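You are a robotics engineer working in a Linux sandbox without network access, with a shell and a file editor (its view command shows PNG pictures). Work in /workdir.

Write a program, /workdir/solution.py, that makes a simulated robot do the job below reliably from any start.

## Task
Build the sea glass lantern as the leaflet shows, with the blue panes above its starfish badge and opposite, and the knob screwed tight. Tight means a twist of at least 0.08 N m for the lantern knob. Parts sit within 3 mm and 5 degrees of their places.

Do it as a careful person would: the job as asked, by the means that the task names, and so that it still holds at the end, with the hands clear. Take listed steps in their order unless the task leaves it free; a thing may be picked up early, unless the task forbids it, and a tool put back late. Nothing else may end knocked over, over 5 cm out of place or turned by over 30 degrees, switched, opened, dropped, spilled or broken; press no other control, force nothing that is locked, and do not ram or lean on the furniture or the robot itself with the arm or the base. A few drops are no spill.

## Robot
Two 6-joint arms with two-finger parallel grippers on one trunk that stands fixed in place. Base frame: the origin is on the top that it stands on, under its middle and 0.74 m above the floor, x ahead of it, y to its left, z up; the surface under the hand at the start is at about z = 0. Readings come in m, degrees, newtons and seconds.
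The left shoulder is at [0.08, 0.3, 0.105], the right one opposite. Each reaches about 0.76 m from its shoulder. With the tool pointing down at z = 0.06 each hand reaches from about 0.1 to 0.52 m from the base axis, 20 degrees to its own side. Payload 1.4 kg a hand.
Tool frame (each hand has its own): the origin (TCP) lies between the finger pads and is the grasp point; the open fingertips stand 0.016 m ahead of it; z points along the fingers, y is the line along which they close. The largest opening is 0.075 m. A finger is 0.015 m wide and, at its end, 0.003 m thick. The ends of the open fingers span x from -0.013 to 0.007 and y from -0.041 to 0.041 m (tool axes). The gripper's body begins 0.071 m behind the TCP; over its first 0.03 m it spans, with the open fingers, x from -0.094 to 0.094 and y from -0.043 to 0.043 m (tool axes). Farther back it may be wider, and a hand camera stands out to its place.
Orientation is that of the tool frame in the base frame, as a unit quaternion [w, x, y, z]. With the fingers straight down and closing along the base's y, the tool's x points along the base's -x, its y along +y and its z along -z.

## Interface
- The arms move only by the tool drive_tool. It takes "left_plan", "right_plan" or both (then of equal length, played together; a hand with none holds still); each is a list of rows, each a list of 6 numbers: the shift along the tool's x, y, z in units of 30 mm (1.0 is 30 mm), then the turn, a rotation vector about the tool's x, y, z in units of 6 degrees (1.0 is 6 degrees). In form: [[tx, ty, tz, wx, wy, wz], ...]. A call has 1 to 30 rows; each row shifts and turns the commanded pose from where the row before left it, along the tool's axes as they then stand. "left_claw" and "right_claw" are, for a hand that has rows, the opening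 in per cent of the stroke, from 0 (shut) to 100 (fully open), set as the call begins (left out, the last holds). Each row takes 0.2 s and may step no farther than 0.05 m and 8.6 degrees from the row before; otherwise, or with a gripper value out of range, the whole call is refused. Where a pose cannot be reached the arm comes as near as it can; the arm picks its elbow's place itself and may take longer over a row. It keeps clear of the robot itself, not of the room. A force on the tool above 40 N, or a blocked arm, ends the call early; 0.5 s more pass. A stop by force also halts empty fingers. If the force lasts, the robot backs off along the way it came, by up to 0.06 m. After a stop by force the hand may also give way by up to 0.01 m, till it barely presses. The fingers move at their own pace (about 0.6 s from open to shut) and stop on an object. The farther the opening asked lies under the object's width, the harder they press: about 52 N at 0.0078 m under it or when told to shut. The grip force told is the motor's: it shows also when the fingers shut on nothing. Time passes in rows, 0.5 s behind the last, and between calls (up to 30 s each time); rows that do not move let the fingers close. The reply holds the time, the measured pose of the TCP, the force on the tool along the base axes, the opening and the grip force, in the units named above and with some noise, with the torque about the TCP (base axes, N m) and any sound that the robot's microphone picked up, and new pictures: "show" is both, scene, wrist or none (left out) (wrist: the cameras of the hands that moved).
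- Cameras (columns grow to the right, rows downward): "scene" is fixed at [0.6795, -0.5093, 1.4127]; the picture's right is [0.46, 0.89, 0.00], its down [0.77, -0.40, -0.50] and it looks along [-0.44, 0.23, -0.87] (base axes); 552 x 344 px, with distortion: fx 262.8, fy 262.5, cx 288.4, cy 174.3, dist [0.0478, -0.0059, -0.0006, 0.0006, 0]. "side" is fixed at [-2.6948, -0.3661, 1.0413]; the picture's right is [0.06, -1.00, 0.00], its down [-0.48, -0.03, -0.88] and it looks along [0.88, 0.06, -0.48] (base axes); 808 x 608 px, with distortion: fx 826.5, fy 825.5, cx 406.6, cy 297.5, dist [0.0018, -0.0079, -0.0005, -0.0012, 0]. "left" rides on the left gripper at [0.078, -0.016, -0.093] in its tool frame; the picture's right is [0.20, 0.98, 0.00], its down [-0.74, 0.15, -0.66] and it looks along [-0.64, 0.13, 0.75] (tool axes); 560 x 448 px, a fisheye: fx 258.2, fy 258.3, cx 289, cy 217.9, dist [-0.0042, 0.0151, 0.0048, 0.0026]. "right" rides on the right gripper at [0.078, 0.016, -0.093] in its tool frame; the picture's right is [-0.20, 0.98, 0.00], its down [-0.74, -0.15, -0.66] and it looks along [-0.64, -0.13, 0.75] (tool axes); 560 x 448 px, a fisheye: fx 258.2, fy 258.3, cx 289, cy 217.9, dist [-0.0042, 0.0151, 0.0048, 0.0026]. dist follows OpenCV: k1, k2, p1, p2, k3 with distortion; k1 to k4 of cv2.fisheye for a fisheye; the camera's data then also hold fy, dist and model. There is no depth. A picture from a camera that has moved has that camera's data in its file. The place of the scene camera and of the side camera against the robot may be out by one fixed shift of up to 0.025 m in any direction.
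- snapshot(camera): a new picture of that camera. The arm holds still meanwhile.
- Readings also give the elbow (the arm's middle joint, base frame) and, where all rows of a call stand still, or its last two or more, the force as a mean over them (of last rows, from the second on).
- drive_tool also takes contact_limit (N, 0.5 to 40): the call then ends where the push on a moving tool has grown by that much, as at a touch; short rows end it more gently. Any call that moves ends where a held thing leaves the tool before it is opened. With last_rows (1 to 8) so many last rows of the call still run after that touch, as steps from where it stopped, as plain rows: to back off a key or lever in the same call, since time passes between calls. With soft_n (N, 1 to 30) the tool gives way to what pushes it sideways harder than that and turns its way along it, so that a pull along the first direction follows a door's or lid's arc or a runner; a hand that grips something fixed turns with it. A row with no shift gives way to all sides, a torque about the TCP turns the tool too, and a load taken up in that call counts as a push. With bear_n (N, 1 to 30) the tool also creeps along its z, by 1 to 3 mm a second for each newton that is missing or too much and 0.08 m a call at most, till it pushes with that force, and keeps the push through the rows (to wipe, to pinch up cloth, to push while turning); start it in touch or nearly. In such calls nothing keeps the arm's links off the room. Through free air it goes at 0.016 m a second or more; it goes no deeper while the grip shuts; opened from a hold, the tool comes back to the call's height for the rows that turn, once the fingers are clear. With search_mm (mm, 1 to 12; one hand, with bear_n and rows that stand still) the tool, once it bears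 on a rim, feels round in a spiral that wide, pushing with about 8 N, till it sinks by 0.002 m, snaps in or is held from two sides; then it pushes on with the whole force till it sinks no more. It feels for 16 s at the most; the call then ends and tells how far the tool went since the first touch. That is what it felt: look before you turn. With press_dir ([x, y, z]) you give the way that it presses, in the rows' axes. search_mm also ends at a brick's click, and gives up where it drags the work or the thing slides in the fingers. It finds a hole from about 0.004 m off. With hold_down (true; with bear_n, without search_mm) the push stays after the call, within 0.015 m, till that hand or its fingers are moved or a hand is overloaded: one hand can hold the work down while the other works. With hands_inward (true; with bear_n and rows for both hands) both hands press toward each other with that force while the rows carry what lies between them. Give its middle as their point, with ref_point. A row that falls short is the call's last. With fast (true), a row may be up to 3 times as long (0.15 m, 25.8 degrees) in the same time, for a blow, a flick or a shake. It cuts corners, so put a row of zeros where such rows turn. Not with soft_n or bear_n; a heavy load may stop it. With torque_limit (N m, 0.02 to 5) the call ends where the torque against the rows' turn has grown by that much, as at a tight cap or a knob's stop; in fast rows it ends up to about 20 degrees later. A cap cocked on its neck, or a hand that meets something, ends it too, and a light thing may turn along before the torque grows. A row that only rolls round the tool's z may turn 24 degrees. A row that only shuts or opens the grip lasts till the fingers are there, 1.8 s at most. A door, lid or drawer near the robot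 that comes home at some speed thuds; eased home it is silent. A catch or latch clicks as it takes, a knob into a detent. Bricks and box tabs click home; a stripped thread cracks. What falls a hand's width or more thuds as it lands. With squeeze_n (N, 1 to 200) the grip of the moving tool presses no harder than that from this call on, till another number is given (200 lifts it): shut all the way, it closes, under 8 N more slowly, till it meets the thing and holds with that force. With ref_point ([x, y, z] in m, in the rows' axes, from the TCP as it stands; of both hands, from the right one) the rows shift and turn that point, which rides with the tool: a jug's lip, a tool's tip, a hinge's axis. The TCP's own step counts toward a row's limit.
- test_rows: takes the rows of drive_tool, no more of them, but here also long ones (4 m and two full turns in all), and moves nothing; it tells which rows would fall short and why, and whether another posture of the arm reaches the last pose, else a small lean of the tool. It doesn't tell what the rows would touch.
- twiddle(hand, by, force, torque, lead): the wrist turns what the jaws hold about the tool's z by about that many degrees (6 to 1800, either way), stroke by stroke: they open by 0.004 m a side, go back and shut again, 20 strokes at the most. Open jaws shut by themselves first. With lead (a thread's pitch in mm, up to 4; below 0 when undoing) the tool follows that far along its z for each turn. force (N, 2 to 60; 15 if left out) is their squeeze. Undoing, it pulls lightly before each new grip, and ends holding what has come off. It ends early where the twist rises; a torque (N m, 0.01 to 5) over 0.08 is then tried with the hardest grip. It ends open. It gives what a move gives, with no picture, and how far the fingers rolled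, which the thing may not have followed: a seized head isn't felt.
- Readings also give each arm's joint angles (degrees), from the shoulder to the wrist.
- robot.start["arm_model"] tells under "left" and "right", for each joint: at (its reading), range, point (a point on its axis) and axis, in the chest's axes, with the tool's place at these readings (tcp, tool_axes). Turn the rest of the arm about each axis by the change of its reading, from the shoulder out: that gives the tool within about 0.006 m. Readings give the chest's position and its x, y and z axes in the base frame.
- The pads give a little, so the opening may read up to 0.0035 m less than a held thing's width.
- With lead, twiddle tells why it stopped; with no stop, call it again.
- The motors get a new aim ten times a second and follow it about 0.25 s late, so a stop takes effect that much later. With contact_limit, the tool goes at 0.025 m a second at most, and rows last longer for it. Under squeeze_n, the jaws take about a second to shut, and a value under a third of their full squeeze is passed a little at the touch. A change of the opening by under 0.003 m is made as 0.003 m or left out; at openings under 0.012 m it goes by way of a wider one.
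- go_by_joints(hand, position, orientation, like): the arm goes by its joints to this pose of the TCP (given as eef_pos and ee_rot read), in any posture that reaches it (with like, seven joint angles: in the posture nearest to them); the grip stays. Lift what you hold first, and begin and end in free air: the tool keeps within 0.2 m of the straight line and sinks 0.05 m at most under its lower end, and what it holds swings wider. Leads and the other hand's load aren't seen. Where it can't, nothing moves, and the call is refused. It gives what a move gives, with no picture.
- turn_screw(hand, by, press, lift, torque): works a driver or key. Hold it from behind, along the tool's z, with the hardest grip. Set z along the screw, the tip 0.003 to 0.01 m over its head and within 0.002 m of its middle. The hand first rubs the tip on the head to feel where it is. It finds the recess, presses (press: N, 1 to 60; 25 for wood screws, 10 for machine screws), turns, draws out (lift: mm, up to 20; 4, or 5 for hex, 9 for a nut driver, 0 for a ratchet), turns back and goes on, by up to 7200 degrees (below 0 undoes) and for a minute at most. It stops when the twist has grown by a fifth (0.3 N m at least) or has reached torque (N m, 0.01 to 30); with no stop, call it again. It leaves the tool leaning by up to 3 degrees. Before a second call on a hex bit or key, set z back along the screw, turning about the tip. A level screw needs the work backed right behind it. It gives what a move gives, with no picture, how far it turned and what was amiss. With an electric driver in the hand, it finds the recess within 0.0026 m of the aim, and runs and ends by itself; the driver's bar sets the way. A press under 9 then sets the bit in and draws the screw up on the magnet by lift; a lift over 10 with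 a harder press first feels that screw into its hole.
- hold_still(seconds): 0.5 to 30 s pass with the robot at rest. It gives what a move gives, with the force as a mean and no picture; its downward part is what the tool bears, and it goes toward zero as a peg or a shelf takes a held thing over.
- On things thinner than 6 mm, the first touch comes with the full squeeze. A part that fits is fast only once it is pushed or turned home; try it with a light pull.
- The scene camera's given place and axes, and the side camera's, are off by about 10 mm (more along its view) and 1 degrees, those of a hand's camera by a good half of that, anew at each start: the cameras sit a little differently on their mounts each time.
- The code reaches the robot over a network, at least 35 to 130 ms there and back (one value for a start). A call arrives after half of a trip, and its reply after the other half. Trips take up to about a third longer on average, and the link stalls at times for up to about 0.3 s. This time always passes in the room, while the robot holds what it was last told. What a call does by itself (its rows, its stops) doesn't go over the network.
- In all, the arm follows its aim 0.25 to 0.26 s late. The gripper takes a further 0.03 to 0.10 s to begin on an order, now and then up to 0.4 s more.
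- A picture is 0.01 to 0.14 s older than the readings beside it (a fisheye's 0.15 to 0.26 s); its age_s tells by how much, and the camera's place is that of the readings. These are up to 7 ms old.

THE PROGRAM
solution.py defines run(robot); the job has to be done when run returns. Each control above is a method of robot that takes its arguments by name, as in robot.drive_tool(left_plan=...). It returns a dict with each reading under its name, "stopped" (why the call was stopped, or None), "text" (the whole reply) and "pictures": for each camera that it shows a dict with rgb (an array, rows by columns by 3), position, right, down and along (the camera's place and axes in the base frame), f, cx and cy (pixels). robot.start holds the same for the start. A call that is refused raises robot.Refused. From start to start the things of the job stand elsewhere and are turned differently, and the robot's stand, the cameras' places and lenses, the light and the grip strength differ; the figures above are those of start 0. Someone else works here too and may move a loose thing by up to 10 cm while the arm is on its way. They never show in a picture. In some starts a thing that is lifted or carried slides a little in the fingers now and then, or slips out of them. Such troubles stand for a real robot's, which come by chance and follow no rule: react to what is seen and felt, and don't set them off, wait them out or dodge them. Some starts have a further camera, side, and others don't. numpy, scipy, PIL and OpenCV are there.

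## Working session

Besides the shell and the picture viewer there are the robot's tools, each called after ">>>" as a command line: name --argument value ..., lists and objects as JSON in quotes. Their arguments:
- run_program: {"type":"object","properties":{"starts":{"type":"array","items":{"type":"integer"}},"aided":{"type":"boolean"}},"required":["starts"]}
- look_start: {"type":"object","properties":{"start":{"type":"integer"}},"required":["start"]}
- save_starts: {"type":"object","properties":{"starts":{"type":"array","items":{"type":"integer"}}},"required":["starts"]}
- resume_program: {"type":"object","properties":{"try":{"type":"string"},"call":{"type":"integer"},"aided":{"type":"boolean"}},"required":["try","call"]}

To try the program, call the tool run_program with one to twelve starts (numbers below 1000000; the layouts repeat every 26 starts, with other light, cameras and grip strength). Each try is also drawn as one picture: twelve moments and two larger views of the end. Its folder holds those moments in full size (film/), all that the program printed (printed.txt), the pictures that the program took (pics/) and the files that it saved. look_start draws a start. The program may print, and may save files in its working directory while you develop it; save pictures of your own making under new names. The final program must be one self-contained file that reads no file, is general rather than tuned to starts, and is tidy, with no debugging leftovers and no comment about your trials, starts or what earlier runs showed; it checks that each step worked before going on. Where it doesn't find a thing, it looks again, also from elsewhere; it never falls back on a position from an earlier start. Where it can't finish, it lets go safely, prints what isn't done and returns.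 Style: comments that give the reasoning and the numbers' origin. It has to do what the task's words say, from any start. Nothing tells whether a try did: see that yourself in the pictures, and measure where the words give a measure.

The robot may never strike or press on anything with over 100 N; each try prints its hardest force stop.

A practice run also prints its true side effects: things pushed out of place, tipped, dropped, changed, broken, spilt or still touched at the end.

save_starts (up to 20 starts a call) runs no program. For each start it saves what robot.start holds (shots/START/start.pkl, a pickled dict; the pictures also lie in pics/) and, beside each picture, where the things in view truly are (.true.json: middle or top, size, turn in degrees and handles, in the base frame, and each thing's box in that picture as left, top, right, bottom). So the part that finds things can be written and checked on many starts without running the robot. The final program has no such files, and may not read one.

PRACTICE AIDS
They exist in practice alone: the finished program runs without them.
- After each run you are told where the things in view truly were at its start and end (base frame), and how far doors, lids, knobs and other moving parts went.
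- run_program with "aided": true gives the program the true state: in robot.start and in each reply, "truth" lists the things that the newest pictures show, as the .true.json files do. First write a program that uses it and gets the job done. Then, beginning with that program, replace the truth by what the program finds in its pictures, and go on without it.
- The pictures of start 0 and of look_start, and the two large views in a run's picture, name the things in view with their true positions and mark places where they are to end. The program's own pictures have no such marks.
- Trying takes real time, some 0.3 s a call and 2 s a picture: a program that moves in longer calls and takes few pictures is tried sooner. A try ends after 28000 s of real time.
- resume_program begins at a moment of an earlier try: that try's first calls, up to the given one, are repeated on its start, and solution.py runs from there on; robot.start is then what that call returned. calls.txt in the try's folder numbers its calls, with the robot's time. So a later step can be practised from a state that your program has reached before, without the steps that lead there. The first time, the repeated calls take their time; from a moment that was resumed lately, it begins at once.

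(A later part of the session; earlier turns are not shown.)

```bash
cd /workdir; cat src/h_search.py src/i_world.py
```

```text
# ----------------------------------------------------------------------------------------------
# Searching pictures for a shape whose place is not known.
# ----------------------------------------------------------------------------------------------

SMALL = 0.05        # the radius under which a thing counts as small


def sphere_points(count):
    z = 1 - (2 * np.arange(count) + 1) / count
    a = np.arange(count) * np.pi * (3 - 5 ** 0.5)
    return np.c_[np.sqrt(1 - z * z) * np.cos(a), np.sqrt(1 - z * z) * np.sin(a), z]


class View:
    """A picture made ready for a search: the camera's pose, its colours, and what is not yet
    covered by known things (shape, pose)."""

    def __init__(self, picture, camera, white, covers):
        self.picture, self.back = picture, inv(camera).astype(np.float32)
        self.colours = picture.colours(white)
        self.soft = cv2.GaussianBlur(picture.channels, (0, 0), 1.2)
        steps = np.linalg.norm(np.gradient(self.soft, axis=(0, 1)), axis=(0, 3))
        steps = cv2.dilate(steps * picture.valid, np.ones((25, 25), np.uint8))
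        self.busy = steps / (steps + 8)
        self.free = picture.valid.copy()
        for shape, T in covers:
            for hull, _ in shape.solids:
                triangles = hull.points[hull.simplices]
                X = apply(self.back @ T, np.vstack([hull.points, triangles.mean(1),
                                                    *(triangles + triangles[:, [1, 2, 0]]) / 2]))
                X = X[X[:, 2] > 0.1 * np.linalg.norm(X, axis=1)]
                if len(X) > 2:
                    rim = cv2.convexHull(picture.project(X).astype(np.int32))
                    cv2.fillConvexPoly(self.free, rim, 0)

    def agreement(self, X, paints):
        """For sets of spots in the camera's axes: how well they show their colours, and how much
        that counts, by the share of them that is in sight."""
        pixels = self.picture.project(X.astype(np.float32))
        free = self.picture.at(self.free, pixels)
        x, y = np.moveaxis((pixels * free[..., None]).astype(int), 2, 0)
        return (self.colours[y, x, paints] * free).sum(1) / (free.sum(1) + 1e-6), free.mean(1) ** 2


class Template:
    """What a shape looks like from each side: coloured spots, and edges with the way across."""
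    SIDES = sphere_points(160)
    COUNT = 40

    def __init__(self, shape):
        self.shape = shape
        size = (len(self.SIDES), self.COUNT)
        self.made = np.zeros(size[0], bool)
        self.spots, self.edges, self.across = np.zeros((3, *size, 3), np.float32)
        self.paints, self.dark = np.zeros((2, *size), int)

    def make(self, k):
        shape, side, random = self.shape, self.SIDES[k], np.random.default_rng(k)
        eye = shape.middle + 0.35 * side
        points, normals, paints = (a[:600] for a in shape.skin)
        chance = np.maximum(normals @ side, 0) * ~shape.hides(eye, points, -0.15 * MM)
        # Each colour gets its say, however little of it there is.
        chance /= np.sqrt(np.bincount(paints, chance)[paints] + 1)
        pick = random.choice(len(points), self.COUNT, p=chance / chance.sum())
        self.spots[k], self.paints[k] = points[pick], paints[pick]
        points, tangents, dark, line = shape.edges(eye)
        across = np.cross(tangents, side)
        seen = np.flatnonzero(shape.shows(eye, points, line) & (np.linalg.norm(across, axis=1) > 0.3))
        pick = seen[np.linspace(0, len(seen) - 1, self.COUNT).astype(int)] if len(seen) else 0
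        self.edges[k], self.across[k] = points[pick], unit(across[pick])
        self.dark[k] = np.sign((across[pick] * dark[pick]).sum(-1))
        self.made[k] = True

    def rate(self, views, poses, width=None):
        """How well the colours agree, for each pose; with a width, times how much the picture
        changes over that width across the edges."""
        total, weight = np.zeros((2, len(poses)))
        for view in views:
            picture, T = view.picture, view.back @ poses.astype(np.float32)
            middle = apply(T, self.shape.middle)
            side = (-(middle[:, None] @ T[:, :3, :3])[:, 0] @ self.SIDES.T.astype(np.float32)).argmax(1)
            for k in np.unique(side[~self.made[side]]):
                self.make(k)
            value, share = view.agreement(apply(T, self.spots[side]), self.paints[side])
            if width:
                one, two = (picture.project(apply(T, self.edges[side] + e * self.across[side]))
                            for e in (width, -width))
                both = picture.at(view.free, one) * picture.at(view.free, two)
                change = picture.at(view.soft, one) - picture.at(view.soft, two)
                size = np.linalg.norm(change, axis=2) * (change[..., 0] * self.dark[side] <= 0)
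                value *= (both * size / (size + 30)).sum(1) / (both.sum(1) + 4)
            total, weight = total + share * value, weight + share
        return total / (weight + 0.25)


def scatter(random, poses, middle, shift_mm, turn_deg):
    """The poses, each shifted along and turned about the table's axes at random."""
    moved = poses.copy()
    turn = Rotation.from_rotvec(random.normal(size=(len(poses), 3)) * turn_deg * DEG).as_matrix()
    moved[:, :3, :3] = turn @ poses[:, :3, :3]
    moved[:, :3, 3] += apply(poses, middle) - apply(moved, middle) \
        + random.normal(size=(len(poses), 3)) * shift_mm * MM
    return moved


def distinct(poses, scores, shape, count):
    """The best poses, none of them near a better one."""
    marks = apply(poses, [shape.middle, shape.middle + shape.radius * EZ / 2])
    left, chosen = np.argsort(-scores), []
    while len(left) and len(chosen) < count:
        chosen.append(left[0])
        left = left[np.linalg.norm(marks[left] - marks[left[0]], axis=2).max(1) > shape.radius / 3]
    return poses[chosen], scores[chosen]


def grid_step(shape):
    return float(np.clip(shape.radius / 6, 6 * MM, 16 * MM))


def likely_places(views, shape, rests, grid, count):
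    """Sifts a grid of places (rows, columns, 3) with spots taken from all resting poses."""
    random = np.random.default_rng(0)
    points, normals, paints = (a[:400] for a in shape.skin)
    poses = rests[random.integers(len(rests), size=len(points))]
    up = np.argsort(-(poses[:, 2, :3] * normals).sum(1) + random.random(len(points)))[:20]
    spots = (poses[up, :3, :3] @ points[up, :, None])[..., 0] + poses[up, :3, 3]
    places = grid.reshape(-1, 3)
    total, weight = np.zeros((2, len(places)))
    for view in views:
        middles = view.picture.project(apply(view.back, places + spots.mean(0)))
        near = np.flatnonzero(np.abs(middles - view.picture.centre).max(1) < 300)
        value, share = view.agreement(apply(view.back, places[near, None] + spots), paints[up])
        if shape.radius < SMALL:
            # Walls and glare have pale colours too, but no sharp edges.
            value *= view.picture.at(view.busy, middles[near])
        total[near] += share * value
        weight[near] += share
    score = (total / (weight + 0.25)).reshape(grid.shape[:2]).astype(np.float32)
    if shape.radius < SMALL:
        # No one patch may crowd out the others: only its best place and those around count.
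        patch = np.ones((5, 5), np.uint8)
        score = cv2.dilate(score * (score == cv2.dilate(score, np.ones((7, 7), np.uint8))), patch)
    return places[np.argsort(-score.ravel())[:count]]


def search(views, shape, grid, aslant):
    """The likeliest few poses of a shape that rests on one of the grid's places. aslant(poses)
    tells by how many degrees it may lean there."""
    template, random = Template(shape), np.random.default_rng(0)
    step_mm = grid_step(shape) / MM
    step_deg = np.clip(1.3 * grid_step(shape) / shape.radius / DEG, 10, 30)
    rests = np.array([shape.resting(yaw, tilt) for tilt in shape.tilts for yaw in
                      np.arange(0, max(shape.period, 1) if tilt % 180 == 0 else 360, step_deg)])
    places = likely_places(views, shape, rests, grid, min(1200, 20000 // len(rests)))
    poses = np.tile(rests, (len(places), 1, 1))
    poses[:, :3, 3] += np.repeat(places, len(rests), 0)
    scores = np.concatenate([template.rate(views, part, 0.5 * step_mm * MM)
                             for part in np.array_split(poses, len(poses) // 2000 + 1)])
    seeds = distinct(poses, scores, shape, 24)[0]
    for share in (0.6, 0.5, 0.3, 0.2):
        turns = np.outer(aslant(seeds), (1, 1, 0)) + step_deg * EZ
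        poses, turns = (np.repeat(a, 1600 // len(seeds), 0) for a in (seeds, turns))
        poses = scatter(random, poses, shape.middle, share * np.array([step_mm, step_mm, 4]),
                        share * turns).reshape(len(seeds), -1, 4, 4)
        poses[:, 0] = seeds
        width = max(2, 0.7 * share * step_mm) * MM
        scores = template.rate(views, poses.reshape(-1, 4, 4), width).reshape(len(seeds), -1)
        seeds, scores = distinct(poses[np.arange(len(seeds)), scores.argmax(1)], scores.max(1),
                                 shape, max(6, len(seeds) * 2 // 3))
    return seeds, scores


# ----------------------------------------------------------------------------------------------
# The world as the right hand's camera shows it. The fixed cameras are too far off to help: a
# pixel of theirs is 3 to 5 mm, and the fits have 0.2 mm of play.
# ----------------------------------------------------------------------------------------------

def camera_pose(data):
    axes = np.transpose([data["right"], data["down"], data["along"]])
    return pose(data["position"], Rotation.from_matrix(axes).as_matrix())


def slack(thing, shift_mm, turn_deg):
    """The covariance of a shift, and of a turn about the thing's middle."""
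    A = adjoint(shift(*thing.shape.middle))
    return A @ spread(shift_mm, turn_deg) @ A.T


class Shot:
    """A picture, with the joint angles and the hand's shape that go with it."""

    def __init__(self, picture, q, hand):
        self.picture, self.q, self.hand = picture, q, hand


class World:
    def __init__(self, start):
        self.belief = Belief()
        self.chain = Chain(start, "right")
        self.tool = Tool(self.belief, self.chain, self.chain.read(start))
        data = start["pictures"]["right"]
        mount = inv(reading_pose(start, "right")) @ camera_pose(data)
        self.camera = Thing(self.belief, "camera", None, self.tool, mount,
                            spread(np.array([3.5, 5, 5]), 0.45))
        self.hand = Thing(self.belief, "hand", None, self.tool, cov=spread(0.1, 0.3))
        self.things = []
        self.floors = []                # (thing, half sizes, height) of tops that things stand on
        self.white = (1.03, 1.0, 0.92)  # warm room light, till the base's top tells better
        self.note(start)
        # The fingers show in every picture, and tell how the camera sits on its mount.
        self.track(self.hand, self.shot(start))

    def note(self, reply):
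        self.tool.stand_at(self.chain.read(reply))
        self.hand.shape = hand_shape(round(reply["right_grip_width"] / MM, 1))

    def shot(self, reply):
        return Shot(Picture(reply["pictures"]["right"]), self.tool.q, self.hand.shape)

    def add(self, name, shape, *where):
        self.things.append(Thing(self.belief, name, shape, *where))
        return self.things[-1]

    # Following things that are known.

    def standing(self, back, shot, but):
        """The shapes that may hide a thing, with their poses in the camera's axes."""
        hand = inv(self.camera.local) @ self.hand.local
        return [(shot.hand, hand)] * (but is not self.hand) + [
            (thing.shape, hand @ thing.local if thing.parent is self.hand else back @ thing.pose())
            for thing in self.things if thing is not but]

    def track(self, thing, shot, budged=None):
        """Learns from the thing's edges in a picture. If they match poorly where they are
        expected, it is also tried that the thing has budged, by about this covariance."""
        T, H = self.belief.relation(self.camera, thing)
        cov = H @ self.belief.cov @ H.T
        others = self.standing(inv(self.camera.pose()), shot, thing)
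        fit = Fit(shot.picture, thing.shape, T, cov, others)
        if budged is not None and fit.seen > 8 and fit.match < 0.9:
            wide = Fit(shot.picture, thing.shape, T, cov + budged, others)
            if wide.match > max(0.7, fit.match + 0.08) and wide.score > 1.1 * fit.score + 4:
                thing.loosen(budged)
                fit = wide
        if fit.seen > 8 and fit.match > 0.55:
            fit.teach(self.belief, H)
        thing.fit = fit
        return fit

    def observe(self, shot, doubted=()):
        """Follows all things, the best known first, as they pin down the camera for the rest."""
        def doubt(thing):
            H = self.belief.relation(self.camera, thing)[1]
            return thing in doubted, np.trace((H @ self.belief.cov @ H.T)[3:, 3:]) * thing.shape.rough
        for thing in sorted(self.things, key=doubt):
            self.track(thing, shot, slack(thing, 4, 5) if thing in doubted else None)

    def replay(self, things, shots):
        """Follows these things through earlier pictures."""
        now = self.tool.q
        for shot in shots:
            self.tool.stand_at(shot.q)
            for thing in things:
                self.track(thing, shot)
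        self.tool.stand_at(now)

    # Finding things.

    def floor(self, points):
        """The height of the table, board or base under each point."""
        height = np.zeros(len(points))
        for thing, half, top in self.floors:
            inside = (np.abs(apply(inv(thing.pose()), points)[:, :2]) < half).all(1)
            height[inside] = top
        return height

    def view(self, shot, sought=None):
        flat = [thing for thing, _, top in self.floors if top <= BOARD * MM]
        tool = self.tool.pose_at(shot.q)
        covers = [(thing.shape, tool @ thing.local if thing.parent is self.hand else thing.pose())
                  for thing in self.things if thing is not sought and thing not in flat]
        return View(shot.picture, tool @ self.camera.local, self.white, covers + [(shot.hand, tool)])

    def leaning(self, shape, T, sought):
        """Whether a thing at this pose lies across a step or against another thing."""
        corners = apply(T, shape.corners)
        around = np.vstack([corners + 3 * MM * np.array([x, y, 0]) for x, y in CORNERS])
        if not shape.loose:
            return False
        return np.ptp(self.floor(around)) > 0 or any(
            thing.shape.distance(apply(inv(thing.pose()), corners + (0, 0, 2 * MM))).min() < 0
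            for thing in self.things if thing is not sought and thing.shape.radius < 0.1)

    def doubt(self, shape, T, sought, shift_mm):
        """The covariance of a pose that a search has given."""
        A = adjoint(inv(T) @ shift(*apply(T, shape.middle)))
        turn = np.clip(0.25 / shape.radius, 2, 10)
        tilt = turn if self.leaning(shape, T, sought) else 2
        return A @ spread(shift_mm, np.array([tilt, tilt, turn])) @ A.T

    def seek(self, shape, shots, sought=None, near=None, least=0.55):
        """The pose at which the pictures show the shape, anywhere within the arm's reach or near
        a point, and the pictures in the order of how well they show it; None if they don't."""
        views, step = [self.view(shot, sought) for shot in shots], grid_step(shape)
        if near is None:
            x, y = np.meshgrid(np.arange(-0.1, 0.72, step), np.arange(-0.5, 0.6, step))
        else:
            x, y = np.meshgrid(*[np.arange(-0.13, 0.13, step)] * 2)
        places = np.c_[x.ravel(), y.ravel(), 0 * x.ravel()]
        places[:, :2] += (self.chain.points[0] if near is None else near)[:2]
        places[:, 2] = self.floor(places)

        def aslant(poses):
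            return [min(20, 0.7 / shape.radius) if self.leaning(shape, T, sought) else 1.5
                    for T in poses]

        best, found = 0.0, None
        for seed, score in list(zip(*search(views, shape, places.reshape(*x.shape, 3), aslant)))[:6]:
            cov = self.doubt(shape, seed, sought, 3 + shape.radius / (40 * MM))
            fits = [Fit(shot.picture, shape, view.back @ seed, cov,
                        self.standing(view.back, shot, sought)) for shot, view in zip(shots, views)]
            seen = np.array([fit.seen / np.linalg.norm(fit.pose[:3, 3]) for fit in fits]) + 1e-9
            match = seen @ [fit.match for fit in fits] / seen.sum()
            # Some 40 per cent of the edge points find a step by chance.
            worth = score * match * sum(max(fit.score - 0.6 * fit.seen, 0) for fit in fits) ** 0.5
            debug("  seed", seed[:3, 3].round(3), "tilt %.0f colour %.2f match %.2f worth %.2f" % (angle_between(seed[:3, 2], EZ), score, match, worth))
            if match > least and worth > max(best, 1.0):
                order = np.argsort(-seen * [fit.match for fit in fits])
                best, found = worth, (seed, [shots[k] for k in order])
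        return found

    def settle(self, thing):
        """A thing that lies wholly on one top, nearly as it would rest there, does rest there."""
        T, shape = thing.pose(), thing.shape
        tilt = angle_between(T[:3, 2], EZ)
        rest = min(shape.tilts, key=lambda rest: abs(rest - tilt))
        if abs(tilt - rest) > 12 or self.leaning(shape, T, thing):
            return
        middle = apply(T, shape.middle)
        turn = spin(rest - tilt, unit(np.cross(EZ, T[:3, 2])))
        level = shift(*middle) @ turn @ shift(*-middle) @ T
        level[2, 3] -= apply(level, shape.corners)[:, 2].min()
        level[2, 3] += self.floor(middle[None])[0] if shape.loose else 0
        if abs(level[2, 3] - T[2, 3]) < 8 * MM + 0.2 * shape.radius:
            A = adjoint(inv(level) @ shift(*apply(level, shape.middle)))
            if rest % 180:      # on its side it may still roll, and its shape is known less well
                cov = A @ spread(np.array([500, 500, 0.6]), np.array([2, 2, 200])) @ A.T \
                    + spread(0, np.array([0, 0, 200 * (shape.period == 0)]))
            else:
                cov = A @ spread(np.array([500, 500, 0.2]), np.array([0.1, 0.1, 200])) @ A.T
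            thing.confine(None, level, cov)

    def place(self, thing, found, riders=()):
        """Puts a thing where it was found, and refines that with the pictures that show it."""
        T, shots = found
        thing.put(None, T, self.doubt(thing.shape, T, thing, 4 + thing.shape.radius / (8 * MM)))
        self.replay([thing, *riders], shots[:1])
        if not thing.shape.loose:
            self.settle(thing)
        self.replay([thing, *riders], shots[1:])

    def samples(self, thing, points, normal, shots):
        """The pixels at points of one of the thing's faces, in the pictures that show that face,
        and how well they agree with each colour."""
        rgb, colours = [], []
        for shot in shots:
            view = self.view(shot, thing)
            T = view.back @ thing.pose()
            X = apply(T, points)
            seen = -unit(X) @ T[:3, :3] @ normal > 0.2
            for shape, place in self.standing(view.back, shot, thing):
                seen &= ~shape.hides(inv(place)[:3, 3], apply(inv(place), X), 2 * MM)
            pixels = shot.picture.project(X[seen])
            pixels = pixels[shot.picture.at(shot.picture.valid, pixels) > 0]
            rgb.append(shot.picture.at(shot.picture.rgb, pixels))
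            colours.append(shot.picture.at(view.colours, pixels))
        return np.vstack(rgb), dict(zip(COLOURS, np.vstack(colours).T))
```

```bash
cd /workdir; cat src/j_plan.py src/k_arm.py
```

```text
# ----------------------------------------------------------------------------------------------
# Planning. The arm does not keep clear of the room by itself.
# ----------------------------------------------------------------------------------------------

def thin(points, cell):
    return points[np.unique(np.floor(points / cell), axis=0, return_index=True)[1]]


@lru_cache(None)
def hand_probe(opening):
    """Balls (x, y, z, radius) in the tool's axes that cover the hand; coarser far from the tips."""
    shape = hand_shape(opening)
    points = np.vstack([shape.corners, shape.points, shape.skin[0]])
    zones = ((-20, 20, 5, 0), (-62.5, -20, 11, 2), (-200, -62.5, 20, 7))
    balls = []
    for low, high, cell, radius in zones:
        own = thin(points[(points[:, 2] >= low * MM) & (points[:, 2] < high * MM)], cell * MM)
        balls.append(np.c_[own, np.full(len(own), radius * MM)])
    camera = [(86, 18, -102, 30), (55, 10, -100, 22), (25, 5, -92, 20)]
    return np.vstack(balls + [np.array(camera) * MM])


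class Planner:
    def __init__(self, world, start):
        self.world, self.chain, self.tool = world, world.chain, world.tool
        # Room is left for corrections, and the elbow stays off its stretch (at 14 degrees).
        self.limits = self.chain.limits + (2.5, -2.5)
        self.limits[2, 0] = 24
        self.limits[4] = 15, 165
        mast = Shape()
        mast.drum((45, 0), (45, 110))
        mast.drum((30, 0), (30, 900))
        other = Shape()
        other.block((-115, 115), (-65, 65), (-260, 25))
        self.fixed = [(mast.finish(), np.eye(4)), (other.finish(), reading_pose(start, "left"))]
        random = np.random.default_rng(0)
        self.resorts = self.solve(np.array([
            self.stance(*random.uniform((-60, 0.18, 0.17, 10, -30), (90, 0.42, 0.33, 60, 30)))
            for _ in range(300)]))
        self.resorts = self.resorts[0][self.resorts[1]]

    def stance(self, azimuth, reach, height, tilt, roll):
        """A tool pose about the arm's first axis, with the fingers leaning outward by tilt."""
        return shift(*self.chain.points[0, :2]) @ spin(azimuth) @ shift(reach, 0, height) \
            @ spin(180 - tilt, EY) @ spin(roll)

    def solve(self, targets, guess=None, leeway=0.0):
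        """The joint readings that put the true tool at each pose, and which poses it reaches."""
        if guess is None:
            guess = np.tile([0.0, 25, 80, 50, 90, 0], (len(targets), 1))
            away = apply(targets, (-0.044, 0, -0.17)) - self.chain.points[0]
            guess[:, 0] = np.arctan2(away[:, 1], away[:, 0]) / DEG
        q, reached = self.chain.solve(targets, guess, self.tool.mount, self.limits + (-8, 8))
        q = q - self.tool.bend(q - self.tool.bend(q))
        return q, reached & (self.spare(q) > -leeway)

    def spare(self, q):
        """How far the joints are from their limits, in degrees."""
        return np.minimum(q - self.limits[:, 0], self.limits[:, 1] - q).min(-1)

    def obstacles(self, ignore=()):
        return self.fixed + [(thing.shape, thing.pose()) for thing in self.world.things
                             if thing.parent is not self.world.hand and thing not in ignore]

    def clearance(self, q, opening, obstacles, load=None):
        """For each row of q, how far the arm stays from the table and the obstacles, up to
        30 mm. The load is a shape with its pose in the hand."""
        T, joints, _ = self.chain.links(q + self.tool.bend(q), self.tool.mount)
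        balls = hand_probe(round(opening / MM))
        if load is not None:
            points = apply(load[1], load[0].cloud)
            balls = np.vstack([balls, np.c_[points, np.zeros(len(points))]])
        # The wrist's two motors and the forearm.
        links = [joints[:, 4]] + [joints[:, 3] + s * (joints[:, 2] - joints[:, 3])
                                  for s in np.linspace(0, 1, 6)]
        points = np.concatenate([apply(T, balls[:, :3]), np.stack(links, 1)], 1).astype(np.float32)
        radii = np.r_[balls[:, 3], [0.05] * len(links)].astype(np.float32)
        lows = points[..., 2] - radii
        room = np.minimum(lows.min(1), 30 * MM)
        for shape, place in obstacles:
            corners = apply(place, shape.corners)
            rows, columns = np.nonzero(lows < corners[:, 2].max() + 30 * MM)
            own = apply(inv(place).astype(np.float32), points[rows, columns])
            box = np.maximum(shape.low - own, own - shape.high).max(1) - radii[columns]
            near = box < room[rows]
            if near.any():
                gap = np.maximum(shape.distance(own[near]) - radii[columns[near]], box[near])
                np.minimum.at(room, rows[near], gap)
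        return room

    def line(self, a, b, degrees=2.0):
        return np.linspace(a, b, int(np.abs(b - a).max() / degrees) + 2)

    def path(self, start, goal, opening, load=None, margin=15 * MM):
        """Joint angles to go through, along straight lines in joint space; None if none is free.
        Near its ends a way needs only as much room as the ends have themselves."""
        obstacles = self.obstacles()
        ends = np.array([start, goal])
        tips = self.tool.pose_at(ends)[:, :3, 3]
        at_ends = self.clearance(ends, opening, obstacles, load)

        def free(a, b):
            way = self.line(a, b)
            far = np.linalg.norm(self.tool.pose_at(way)[:, None, :3, 3] - tips, axis=2)
            need = np.minimum((at_ends - 0.5 * MM + 0.1 * far).min(1), margin)
            return all((self.clearance(way[part], opening, obstacles, load) >= need[part]).all()
                       for part in (slice(2, None, 4), slice(None)) if len(way[part]))

        if free(start, goal):
            return [goal]
        # Otherwise by way of poses above the ends, or of the resorts high over the table.
        above = np.array([shift(z=up) @ T @ spin(lean, EY) @ shift(z=-back)
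                          for T in self.tool.pose_at(ends) for up in (0.02, 0.05, 0.09, 0.14)
                          for lean in (0, -15, -30) for back in (0, 0.04)])
        above, reached = self.solve(above)
        nodes = np.vstack([above[reached], self.resorts])
        nodes = nodes[self.clearance(nodes, opening, obstacles, load) > 0.6 * margin]
        nodes = np.vstack([ends, nodes])
        weights = np.array([1, 1, 1, 0.7, 0.6, 0.4])
        lengths = np.linalg.norm((nodes[:, None] - nodes) * weights, axis=2) + 8
        lengths[0, 1] = lengths[1, 0] = 0
        passed = set()
        for _ in range(250):
            before = dijkstra(lengths, indices=0, return_predecessors=True)[1]
            if before[1] < 0:
                break
            route = [1]
            while route[0]:
                route.insert(0, before[route[0]])
            for a, b in zip(route, route[1:]):
                if (a, b) not in passed and not free(nodes[a], nodes[b]):
                    lengths[a, b] = lengths[b, a] = 0
                    break
                passed.add((a, b))
            else:
                return list(nodes[route[1:]])
        return None


# ----------------------------------------------------------------------------------------------
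# Driving the right arm.
# ----------------------------------------------------------------------------------------------

class Trouble(Exception):
    """A step did not go as it should."""


class Arm:
    """The joints are springs with dry friction. Rows go on from the pose last commanded, so that
    pose is kept track of, and each joint's command is led by what friction and weight take off."""
    STIFFNESS = np.array([300, 380, 380, 16, 20, 11]) * DEG        # N m per degree (measured)

    def __init__(self, robot, world, planner):
        self.robot, self.world, self.planner = robot, world, planner
        self.chain, self.tool = world.chain, world.tool
        self.aim = self.tool.q.copy()       # the joint angles of the commanded pose
        self.lead = np.zeros(6)             # the part of them that is meant for friction
        self.lag = np.array([0.03, 0.12, 0.09, 0.6, 0.6, 0.6])     # degrees that friction takes
        self.droop = np.zeros(6)            # and that weight adds; both are learnt on the way
        self.reply = robot.start
        self.held = None

    @property
    def opening(self):
        return self.reply["right_grip_width"]

    @property
    def load(self):
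        return self.held and (self.held.shape, self.held.local)

    def take(self, reply):
        self.reply = reply
        self.world.note(reply)

    def send(self, rows, **options):
        self.take(self.robot.drive_tool(right_plan=np.round(rows, 5).tolist(), **options))
        debug_call(self, rows, options)
        stopped = self.reply["stopped"]
        if stopped:
            self.relax()
        return stopped

    def anchor(self):
        """Rows are relative, so the pose commanded drifts off the one kept track of, by some 2 mm
        in 50 calls. An absolute order sets it anew."""
        T, like = self.chain.links(self.aim)[0], np.array(self.reply["right_joint angles"])
        like[self.chain.used] = self.aim
        x, y, z, w = Rotation.from_matrix(T[:3, :3]).as_quat()
        try:
            self.take(self.robot.go_by_joints(hand="right", position=T[:3, 3].tolist(),
                                              orientation=[w, x, y, z], like=like.tolist()))
            debug_call(self, [], {"sync": 1})
        except self.robot.Refused:
            debug("anchor refused")
            pass

    def relax(self):
        """Commands the pose at which the arm stands, so that it presses on nothing."""
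        self.aim, self.lead = self.tool.q.copy(), np.zeros(6)
        self.anchor()

    def run(self, aims, rest=0, **options):
        """Commands these joint angles, one for each row, and then stands for some rows."""
        poses = self.chain.links(np.vstack([self.aim, *aims]))[0]
        rows = [to_twist(inv(a) @ b) / np.repeat([30 * MM, 6 * DEG], 3)
                for a, b in zip(poses, poses[1:])] + [np.zeros(6)] * rest
        for first in range(0, len(rows), 30):
            if len(aims):
                self.aim = aims[min(first + 30, len(aims)) - 1]
            last = first + 30 >= len(rows)
            stopped = self.send(rows[first:first + 30],
                                **{k: v for k, v in options.items() if last or k != "show"})
            if stopped:
                return stopped
        return None

    def follow(self, route, pace=35 * MM, rest=1, touching=False, wait=0, **options):
        """Goes along straight lines in joint space, by this much for each row."""
        aims, at, real = [self.aim] * wait, self.aim - self.lead + self.droop, self.tool.q
        for goal in route:
            way = self.chain.links(np.linspace(at, goal, 9))[0]
            steps = np.array([to_twist(inv(a) @ b) for a, b in zip(way, way[1:])])
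            count = 8 * max(np.linalg.norm(steps[:, :3], axis=1).max() / pace,
                            np.linalg.norm(steps[:, 3:], axis=1).max() / min(7 * DEG, pace / 0.2))
            count = max(int(np.ceil(count)), int(np.abs(goal - at).max() / 10) + 1)
            move = goal - real
            self.lead = np.where(np.abs(move) > 0.1, self.lag * np.sign(move),
                                 self.lead.clip(-0.6 * self.lag, 0.6 * self.lag))
            aims += list(np.linspace(at, goal, count + 1)[1:] + self.lead - self.droop)
            at = real = goal
        stopped = self.run(aims, rest, **options)
        if not stopped and not touching:
            miss = (np.abs(move) > 0.5) * (self.tool.q - at).clip(-0.3, 0.3)
            debug_trail(self, move, pace)
            self.droop += 0.25 * miss
            self.lag[3:] = (self.lag - 0.08 * miss * np.sign(move))[3:].clip(0.2, 1)
        return stopped

    def straight(self, goals, step=10 * MM):
        """The joint angles along straight lines through poses of the tool."""
        start, poses = self.tool.pose(), []
        for goal in np.reshape(goals, (-1, 4, 4)):
            twist = to_twist(inv(start) @ goal)
            count = int(max(np.linalg.norm(twist[:3]) / step, np.linalg.norm(twist[3:]) / (4 * DEG)))
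            poses += [blend(start, goal, (k + 1) / (count + 1)) for k in range(count + 1)]
            start = goal
        route, reached = self.planner.solve(np.array(poses), self.tool.q, 2.0)
        if not reached.all():
            raise Trouble("the arm cannot go straight there")
        return route

    def slide(self, goals, pace=12 * MM, **options):
        return self.follow(self.straight(goals, pace), 1.2 * pace, **options)

    def nudge(self, point, step, rest=3, **options):
        """Shifts a point that rides on the tool with the three large joints alone, which follow
        to 0.5 mm, while friction holds the wrist."""
        q = self.tool.q
        T, J = self.chain.jacobian(q + self.tool.bend(q), self.tool.mount)
        move = np.linalg.solve(J[:3, :3] + np.cross(J[3:, :3].T, point - T[:3, 3]).T, step)
        lead = np.r_[np.where(np.abs(move) > 0.05, self.lag[:3] * np.sign(move), self.lead[:3]), 0, 0, 0]
        goal = np.r_[self.aim[:3] + move + (lead - self.lead)[:3], (q - self.droop)[3:]]
        self.lead = lead
        count = int(np.linalg.norm(step) / (2 * MM)) + 1
        return self.run(np.linspace(self.aim, goal, count + 1)[1:], rest, **options)

    def strain(self, q, force, point, torque=(0, 0, 0)):
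        """By how many degrees the joints give way under a push of the tool at a point."""
        T, J = self.chain.jacobian(q + self.tool.bend(q), self.tool.mount)
        wrench = np.r_[force, np.cross(point - T[:3, 3], force) + torque]
        return J.T @ wrench / DEG / self.STIFFNESS

    def press(self, goal, force, point, torque=(0, 0, 0), pace=4 * MM, **options):
        """Pushes with a force, so that the tool stands at the goal while it does."""
        q = self.straight(goal, np.inf)[-1]
        return self.follow([q + self.strain(q, force, point, torque)], pace, touching=True, **options)

    def felt(self, point):
        """The force that the tool exerts, if it touches at this point alone."""
        A = np.transpose([self.strain(self.tool.q, axis, point) for axis in np.eye(3)])
        return np.linalg.lstsq(A / self.lag[:, None],
                               (self.aim + self.droop - self.tool.q) / self.lag, rcond=None)[0]

    def travel(self, goal, opening=None, **options):
        """Goes to joint angles by a free way; empty fingers take the opening on the way."""
        self.anchor()
        wide = max(self.opening, opening or 0)
        for margin in (20 * MM, 10 * MM):
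            route = self.planner.path(self.tool.q, goal, wide, self.load, margin)
            if route is not None:
                break
        else:
            raise Trouble("no free way")
        if opening is not None:
            options["right_claw"] = self.claw(opening)
        if self.follow(route, **options):
            raise Trouble("stopped on the way: %s" % self.reply["stopped"])

    def claw(self, opening):
        return float(np.clip(100 * opening / STROKE, 0, 100))

    def set_fingers(self, opening, **options):
        self.run([], 2, right_claw=self.claw(opening), **options)

    def shot(self):
        """The picture of the last call, or a new one."""
        pictures = self.reply.get("pictures") or {}
        if "right" not in pictures:
            self.run([], 1, show="wrist")
        return self.world.shot(self.reply)

    def look(self, *doubted):
        shot = self.shot()
        self.world.observe(shot, doubted)
        debug_look(self, shot)
        return shot
```

```bash
cd /workdir; cat src/l_kit.py src/m_grip.py src/n_job.py
```

```text
# ----------------------------------------------------------------------------------------------
# Finding the kit.
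# ----------------------------------------------------------------------------------------------

# Stances (azimuth, reach, height, tilt, roll) from which the camera sees all that the arm can
# reach. They lie high over the tallest part, so they are safe before anything has been seen.
SURVEY = [(-15, 0.22, 0.18, 12, 0), (25, 0.24, 0.18, 12, 0), (65, 0.22, 0.18, 12, 0),
          (45, 0.33, 0.21, 28, 20), (15, 0.33, 0.21, 28, 0), (-10, 0.38, 0.21, 28, -20)]
SECOND_SURVEY = [(-45, 0.28, 0.2, 22, 0), (0, 0.3, 0.2, 22, 25), (35, 0.17, 0.17, 5, 0),
                 (85, 0.2, 0.18, 12, 0), (65, 0.33, 0.21, 28, 0), (-25, 0.42, 0.22, 35, 0)]


class Kit:
    """The things on the bench. The base's axes are turned so that its badge faces along -y."""

    def __init__(self, world, arm):
        self.world, self.arm = world, arm
        self.shots, self.surveys = [], [SURVEY, SECOND_SURVEY]
        self.survey()
        self.base = self.insist("base", self.find_base)
        self.insist("starfish badge", self.find_badge)
        self.find("leaflet", leaflet_shape(), needed=False)
        # Large things first: once known, they are masked out in the search for the others.
        self.roof = self.find("roof", roof_shape())
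        self.frame = self.find("top frame", frame_shape())
        self.panes = self.find_board("pane", PANE_RACKS, pane_shape("glass"), PANE_SEATS)
        self.posts = self.find_board("post", POST_RACKS, post_shape(), POST_SEATS)
        self.holder = self.find("candle holder", holder_shape())
        self.candle = self.find("candle", candle_shape())
        self.knob = self.find("knob", knob_shape())
        for thing in (self.roof, self.frame, self.holder, self.candle, self.knob):
            world.settle(thing)
        self.sort_panes()

    def survey(self):
        arm, planner = self.arm, self.arm.planner
        stances = np.array([planner.stance(*stance) for stance in self.surveys.pop(0)])
        route = planner.solve(stances)[0]
        if not self.shots:
            # Up first, then round.
            rise = planner.stance(arm.tool.q[0], 0.26, 0.185, 15, 0)
            arm.follow(planner.solve(rise[None])[0], rest=0, right_claw=arm.claw(8 * MM))
        for q in route:
            arm.travel(q, rest=3, show="wrist")
            self.shots.append(arm.look())

    def insist(self, name, attempt, needed=True):
        """What the attempt finds in the pictures so far, or else in more from elsewhere."""
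        while True:
            found = attempt()
            if found or (not self.surveys and not needed):
                return found
            if not self.surveys:
                raise Trouble("the %s is not to be seen" % name)
            self.survey()

    def find_base(self):
        # Till the base has shown how the arm errs, the pictures are too far apart to be joined.
        world, shape = self.world, base_shape()
        for shot in self.shots[1:] + self.shots[:1]:
            found = world.seek(shape, [shot], least=0.8)
            if found:
                base = world.add("base", shape)
                order = sorted(self.shots, key=lambda other: np.abs(other.q - shot.q).sum())
                world.place(base, (found[0], order))
                world.floors.append((base, (68 * MM, 68 * MM), DECK * MM))
                spots = MM * np.array([(x, y, DECK) for x in (-55, -35, 0, 35, 55) for y in (-36, 36)])
                white = np.median(world.samples(base, spots, EZ, self.shots)[0], 0)
                world.white = white / white[1]
                return base
        return None

    def find_badge(self):
        """The badge is a blue plate, 40 mm wide, round the starfish in the middle of one side."""
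        spots = MM * np.array([(x, -68, z) for x in (-15, -11, 11, 15) for z in (19, 23, 27)])
        for turn in (spin(90 * k) for k in range(4)):
            blue = self.world.samples(self.base, apply(turn, spots), -turn[:3, 1], self.shots)[1]["blue"]
            if blue.sum() > 0.4 * (len(blue) + 5):
                self.base.turn(turn)
                return True
        return False

    def find(self, name, shape, needed=True):
        found = self.insist(name, lambda: self.world.seek(shape, self.shots), needed)
        if found:
            thing = self.world.add(name, shape)
            self.world.place(thing, found)
            return thing
        return None

    def find_board(self, name, racks, shape, seats):
        """A board is sought together with the four parts that stand in its racks."""
        world = self.world
        found = self.insist(name + " board",
                            lambda: world.seek(board_shape(racks, shape, seats), self.shots))
        board = world.add(name + " board", board_shape(racks))
        parts = [world.add(name, shape, board, seat, spread(np.array([1.5, 0.7, 0.3]), 1))
                 for seat in seats]
        world.place(board, found, parts)
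        world.floors.append((board, (130 * MM, 120 * MM), BOARD * MM))
        return parts

    def sort_panes(self):
        spots = MM * np.array([(x, 0, z) for x in range(-32, 33, 8) for z in range(30, 88, 8)])
        blueness = []
        for pane in self.panes:
            faces = [self.world.samples(pane, spots, side * EY, self.shots)[1] for side in (-1, 1)]
            blue, green = (sum(face[colour].sum() for face in faces) for colour in ("blue", "green"))
            blueness.append((blue + 1) / (blue + green + 2))
        debug("blueness", np.round(blueness, 2))
        for rank, k in enumerate(np.argsort(blueness)):
            colour = "green" if rank < 2 else "blue"
            self.panes[k].name, self.panes[k].shape = colour + " pane", pane_shape(colour)


# ----------------------------------------------------------------------------------------------
# Ways to hold each part, and the choice among them.
# ----------------------------------------------------------------------------------------------

def grip(tilt, lowest, along=0.0, across=0.0):
    """The hand in a part's axes: closing along y, leaning by tilt, with the fingers' lowest point
    at a height and their tips' middle at x = along, y = across (mm)."""
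    T = spin(180 - tilt, EY)
    tips = apply(T, MM * np.array([(7, 0, 16), (-13, 0, 16)]))
    return shift(along * MM - apply(T, (0, 0, 6 * MM))[0], across * MM,
                 lowest * MM - tips[:, 2].min()) @ T


def round_grip(tilt, middle):
    """As grip, for any tilt: the pads close on a round part's axis, at this height (mm)."""
    return shift(z=middle * MM) @ spin(180 - tilt, EY) @ shift(2 * MM, 0, -9 * MM)


class Handling:
    """grips: (hand in the part's axes, cost). width: of the part between the pads; gap: how much
    wider they open; squeeze (N); lift: how far it must go straight up to be free; entry: how far
    above its seat it first meets the lantern."""

    def __init__(self, shape, grips, width, gap, squeeze, lift, entry, play):
        balls = hand_probe(round(width) + 4)
        grips = [(T, cost) for T, cost in grips
                 if (shape.distance(apply(T, balls[:, :3])) > balls[:, 3] / 2).all()]
        self.grips = np.array([T for T, _ in grips])
        self.costs = np.array([cost for _, cost in grips], float)
        self.width, self.open, self.squeeze = width * MM, (width + gap) * MM, squeeze
        self.lift, self.entry, self.play = lift * MM, entry * MM, play * MM


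HOLDER = Handling(holder_shape(), [(grip(tilt, 8), abs(tilt) / 10) for tilt in (-20, -10, 0, 10, 20, 30)],
                  50, 22, 25, 15, 6, 0.6)
CANDLE = Handling(candle_shape(), [(grip(tilt, 23), abs(tilt) / 10) for tilt in range(-50, 61, 10)],
                  38, 26, 20, 15, 19, 0.7)
POST = Handling(post_shape(), [(grip(tilt, low), tilt / 25 + low / 15)
                 for tilt in range(30, 72, 2) for low in (96, 86, 76, 66, 56)], 18, 24, 200, 24, 18.4, 0.5)
PANE = Handling(pane_shape("glass"), [(grip(tilt, low), abs(tilt) / 30 + (70 - low) / 30)
                 for tilt in range(-50, 66, 5) for low in (70, 60, 50, 40)], 4, 18, 30, 22, 94, 0.7)
FRAME = Handling(frame_shape(), [(grip(tilt, 1.5, 0, 48 * side), abs(tilt) / 15)
                  for tilt in range(-30, 46, 5) for side in (-1, 1)], 24, 20, 50, 15, 10, 0.7)
ROOF = Handling(roof_shape(), [(grip(tilt, 36), abs(tilt) / 15) for tilt in range(-30, 56, 5)],
                35.2, 26, 40, 15, 9, 0.7)
KNOB = Handling(knob_shape(), [(grip(tilt, 9), abs(tilt - 35) / 15) for tilt in range(20, 56, 5)],
                27, 26, 20, 15, 9, 0.5)


def turns_of(shape):
    return np.array([spin(a) for a in np.arange(0, 360, shape.period or 15)])


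def rate_grips(planner, thing, T, handling, rise, floor=(0.0,)):
    """The cost of each (turn, grip) for a part at pose T that also has to be carried `rise`
    straight up from there. The hand may let go at any of the heights in `floor`; the height
    chosen is returned too."""
    hands = (T @ turns_of(thing.shape)[:, None] @ handling.grips).reshape(-1, 4, 4)
    obstacles = planner.obstacles([thing])
    cost, let_go = np.full(len(hands), np.inf), np.zeros(len(hands))
    top, reached = planner.solve(shift(z=rise) @ hands)
    left = np.flatnonzero(reached)
    room = np.full(len(hands), 0.0)
    room[left] = planner.clearance(top[left], handling.width, obstacles)
    left = left[room[left] > 1 * MM]
    for height in floor:
        if not len(left):
            break
        q, reached = planner.solve(shift(z=height) @ hands[left], top[left])
        gap = np.min([room[left]] + [planner.clearance(q, opening, obstacles)
                                     for opening in (handling.width, handling.open)], 0)
        spare = np.minimum(planner.spare(q), planner.spare(top[left]))
        own = 0.06 * np.maximum(10 - spare, 0) ** 2 + 0.12 * np.maximum(6 - gap / MM, 0) ** 2 \
            + 0.15 * height / MM + 0.002 * np.abs(q[:, 4:] - (90, 0)).sum(1)
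        better = reached & (gap > 0.5 * MM) & (own < cost[left])
        cost[left[better]], let_go[left[better]] = own[better], height
        left = left[~(reached & (gap > 4 * MM))]
    return cost.reshape(-1, len(handling.grips)), let_go.reshape(-1, len(handling.grips))


class Job:
    def __init__(self, robot):
        self.world = World(robot.start)
        self.planner = Planner(self.world, robot.start)
        self.arm = Arm(robot, self.world, self.planner)
        self.kit = Kit(self.world, self.arm)
        self.done = 0

    def aside(self, hand, opening, distance, anyway=False):
        """A pose from which the open hand can go straight to this one, or back."""
        planner, best, choice = self.planner, -np.inf, None
        obstacles = planner.obstacles()
        back = -hand[:3, 2]
        level = unit(back * (1, 1, 0))
        for k, way in enumerate((back, unit(back + EZ), EZ, unit(back + level))):
            poses = np.array([shift(*way * d) @ hand for d in np.linspace(0, distance, 9)[1:]])
            q, reached = planner.solve(poses)
            room = planner.clearance(q, opening, obstacles)
            worth = min(room.min(), 5 * MM) + 0.2 * min(room[-1], 15 * MM) - 0.2 * MM * k
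            if reached.all() and worth > best:
                best, choice = worth, (poses[-1], q[-1])
        debug('aside', best)
        if choice is None or (best < 0 and not anyway):
            raise Trouble("no way to the grip")
        return choice

    def choose(self, thing, handling, seats, floor=(0.0,)):
        planner = self.planner
        pick = rate_grips(planner, thing, thing.pose(), handling, handling.lift)[0]
        best = None
        for seat in seats:
            T = self.kit.base.pose() @ seat
            place, let_go = rate_grips(planner, thing, T, handling, handling.entry + 6 * MM, floor)
            total = pick.min(0) + place.min(0) + handling.costs
            g = total.argmin()
            if best is None or total[g] < best[0]:
                turns, k = turns_of(thing.shape), place[:, g].argmin()
                best = total[g], turns[pick[:, g].argmin()], handling.grips[g], seat @ turns[k], let_go[k, g], seat
        debug("choose", thing.name, "cost %.1f" % best[0], "tilt %.0f" % (angle_between(best[2][:3, 2], -EZ) * np.sign(best[2][0, 2])), "let go", best[4], "pickable", np.isfinite(pick.min(0)).sum())
        if not np.isfinite(best[0]):
            raise Trouble("no grip")
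        return best[1:]

    def pick(self, thing, handling, turn, hold):
        arm, world = self.arm, self.world
        thing.turn(turn)
        arm.travel(self.aside(thing.pose() @ hold, handling.open, 45 * MM)[1], handling.open, rest=3, show="wrist")
        arm.look(thing)
        arm.slide(self.aside(thing.pose() @ hold, handling.open, 15 * MM)[0], rest=3, show="wrist")
        arm.look(thing)
        arm.slide(thing.pose() @ hold, 6 * MM)
        debug("grip miss", to_twist(inv(thing.pose() @ hold) @ world.tool.pose()) / np.repeat([MM, DEG], 3))
        arm.run([], 6, right_claw=0, squeeze_n=handling.squeeze)
        thing.hand_over(world.hand)
        arm.held = thing
        A = adjoint(thing.local @ np.eye(4))
        A = adjoint(inv(thing.local))
        thing.loosen(A @ spread(np.array([0.7, 2, 0.7]), np.array([2, 1, 2])) @ A.T)
        arm.slide(shift(z=handling.lift) @ world.tool.pose(), 6 * MM, rest=3, show="wrist", touching=True)
        arm.look(thing)
        debug("in hand", to_twist(hold @ thing.local) / np.repeat([MM, DEG], 3), "opening", arm.opening)

    def miss(self, thing, seat, tag=""):
        T, H = self.world.belief.relation(self.kit.base, thing)
        e = to_twist(inv(seat) @ T)
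        debug("ST", tag, (e / np.repeat([MM, DEG], 3)).round(1), "sd", (np.sqrt(np.diag(H @ self.world.belief.cov @ H.T)) / np.repeat([MM, DEG], 3))[:3].round(1))
        return e

    def hand_for(self, thing, seat, up):
        return self.kit.base.pose() @ shift(z=up) @ seat @ inv(self.world.hand.local @ thing.local)

    def nudge_to(self, thing, seat, spot):
        foot = thing.pose()[:3, 3]
        self.arm.nudge(foot, apply(self.kit.base.pose() @ seat, spot) - foot)
        return self.miss(thing, seat, "nudge %.0f" % (spot[2] / MM))[:3] - spot

    def enter(self, thing, handling, seat, offset):
        """Tries to lower the held thing a little into its seat; tells whether it went in."""
        arm, entry = self.arm, handling.entry
        arm.slide(self.hand_for(thing, seat @ shift(*offset), entry + 5 * MM), 4 * MM,
                  rest=3, show="wrist", touching=True)
        arm.look(thing)
        self.miss(thing, seat, "hover")
        for _ in range(4):
            miss = self.nudge_to(thing, seat, np.r_[offset, entry + 2 * MM])
            if np.abs(miss[:2]).max() < handling.play and miss[2] < 1.2 * MM:
                break
        self.nudge_to(thing, seat, np.r_[offset, entry - 2 * MM])
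        depth = min(6 * MM, entry + 1 * MM)
        return self.nudge_to(thing, seat, np.r_[offset, entry - depth])[2] < 3 * MM

    def insert(self, thing, handling, seat, let_go):
        arm, world = self.arm, self.world
        for up in (20, 14, 10, 6):
            q, reached = self.planner.solve(self.hand_for(thing, seat, handling.entry + up * MM)[None])
            if reached[0]:
                break
        arm.travel(q[0], rest=3, show="wrist")
        arm.look(thing)
        self.miss(thing, seat, "arrive")
        for offset in ((0, 0), (0, 0), (1, 0), (-1, 0), (0, 1), (0, -1), (1, 1), (-1, -1), (1, -1), (-1, 1)):
            debug("TRIAL", offset)
            if self.enter(thing, handling, seat, 2.5 * handling.play * np.array(offset)):
                break
        else:
            raise Trouble("it does not go in")
        arm.slide(self.hand_for(thing, seat, let_go - 1 * MM), 4 * MM, rest=3, show="wrist", touching=True)
        self.miss(thing, seat, "down")
        arm.look(thing)
        self.miss(thing, seat, "seen")
        if thing is self.kit.knob:
            return
        arm.set_fingers(handling.open)
        thing.hand_over(self.kit.base)
        arm.held = None
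        if let_go:
            thing.put(self.kit.base, seat, spread(1, 1))
        thing.loosen(slack(thing, 1, 1))
        arm.slide(self.aside(world.tool.pose(), handling.open, 45 * MM, True)[0], rest=3, show="wrist")
        arm.look()
        self.miss(thing, seat, "left")

    def mount(self, thing, handling, seats, floor=(0.0,)):
        debug("=====", thing.name)
        turn, hold, seat, let_go, used = self.choose(thing, handling, seats, floor)
        self.pick(thing, handling, turn, hold)
        self.insert(thing, handling, seat, let_go)
        self.done += 1
        debug_save(self, str(self.done))
        return used

    def build(self):
        kit, foot = self.kit, self.world.chain.points[0]
        far = lambda T: -np.linalg.norm(T[:2, 3] - foot[:2])
        if self.done < 1:
            self.mount(kit.holder, HOLDER, [shift(z=DECK * MM)])
        if self.done < 2:
            self.mount(kit.candle, CANDLE, [shift(*kit.holder.local[:2, 3], (DECK + 3) * MM)])
        sockets = sorted((shift(x * PITCH * MM, y * PITCH * MM, 13.6 * MM) for x, y in CORNERS),
                         key=lambda seat: far(kit.base.pose() @ seat))
        while self.done < 6:
            post = min((p for p in kit.posts if p.parent is not kit.base), key=lambda p: far(p.pose()))
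            self.mount(post, POST, [sockets[self.done - 2]])
        while self.done < 10:
            k, colour = ((2, "blue"), (0, "blue"), (1, "green"), (3, "green"))[self.done - 6]
            pane = max((p for p in kit.panes if p.name.startswith(colour) and p.parent is not kit.base), key=lambda p: far(p.pose()))
            self.mount(pane, PANE, [spin(90 * k) @ shift(0, -PITCH * MM, DECK * MM)], np.arange(0, 51, 10) * MM)
        if self.done < 11:
            self.mount(kit.frame, FRAME, [shift(z=126 * MM)])
        if self.done < 12:
            self.mount(kit.roof, ROOF, [shift(z=127 * MM)])
        self.mount(kit.knob, KNOB, [shift(z=179 * MM)])


def run(robot):
    try:
        Job(robot).build()
    except Trouble as trouble:
        print("not done:", trouble)
        debug("TROUBLE", trouble)
```

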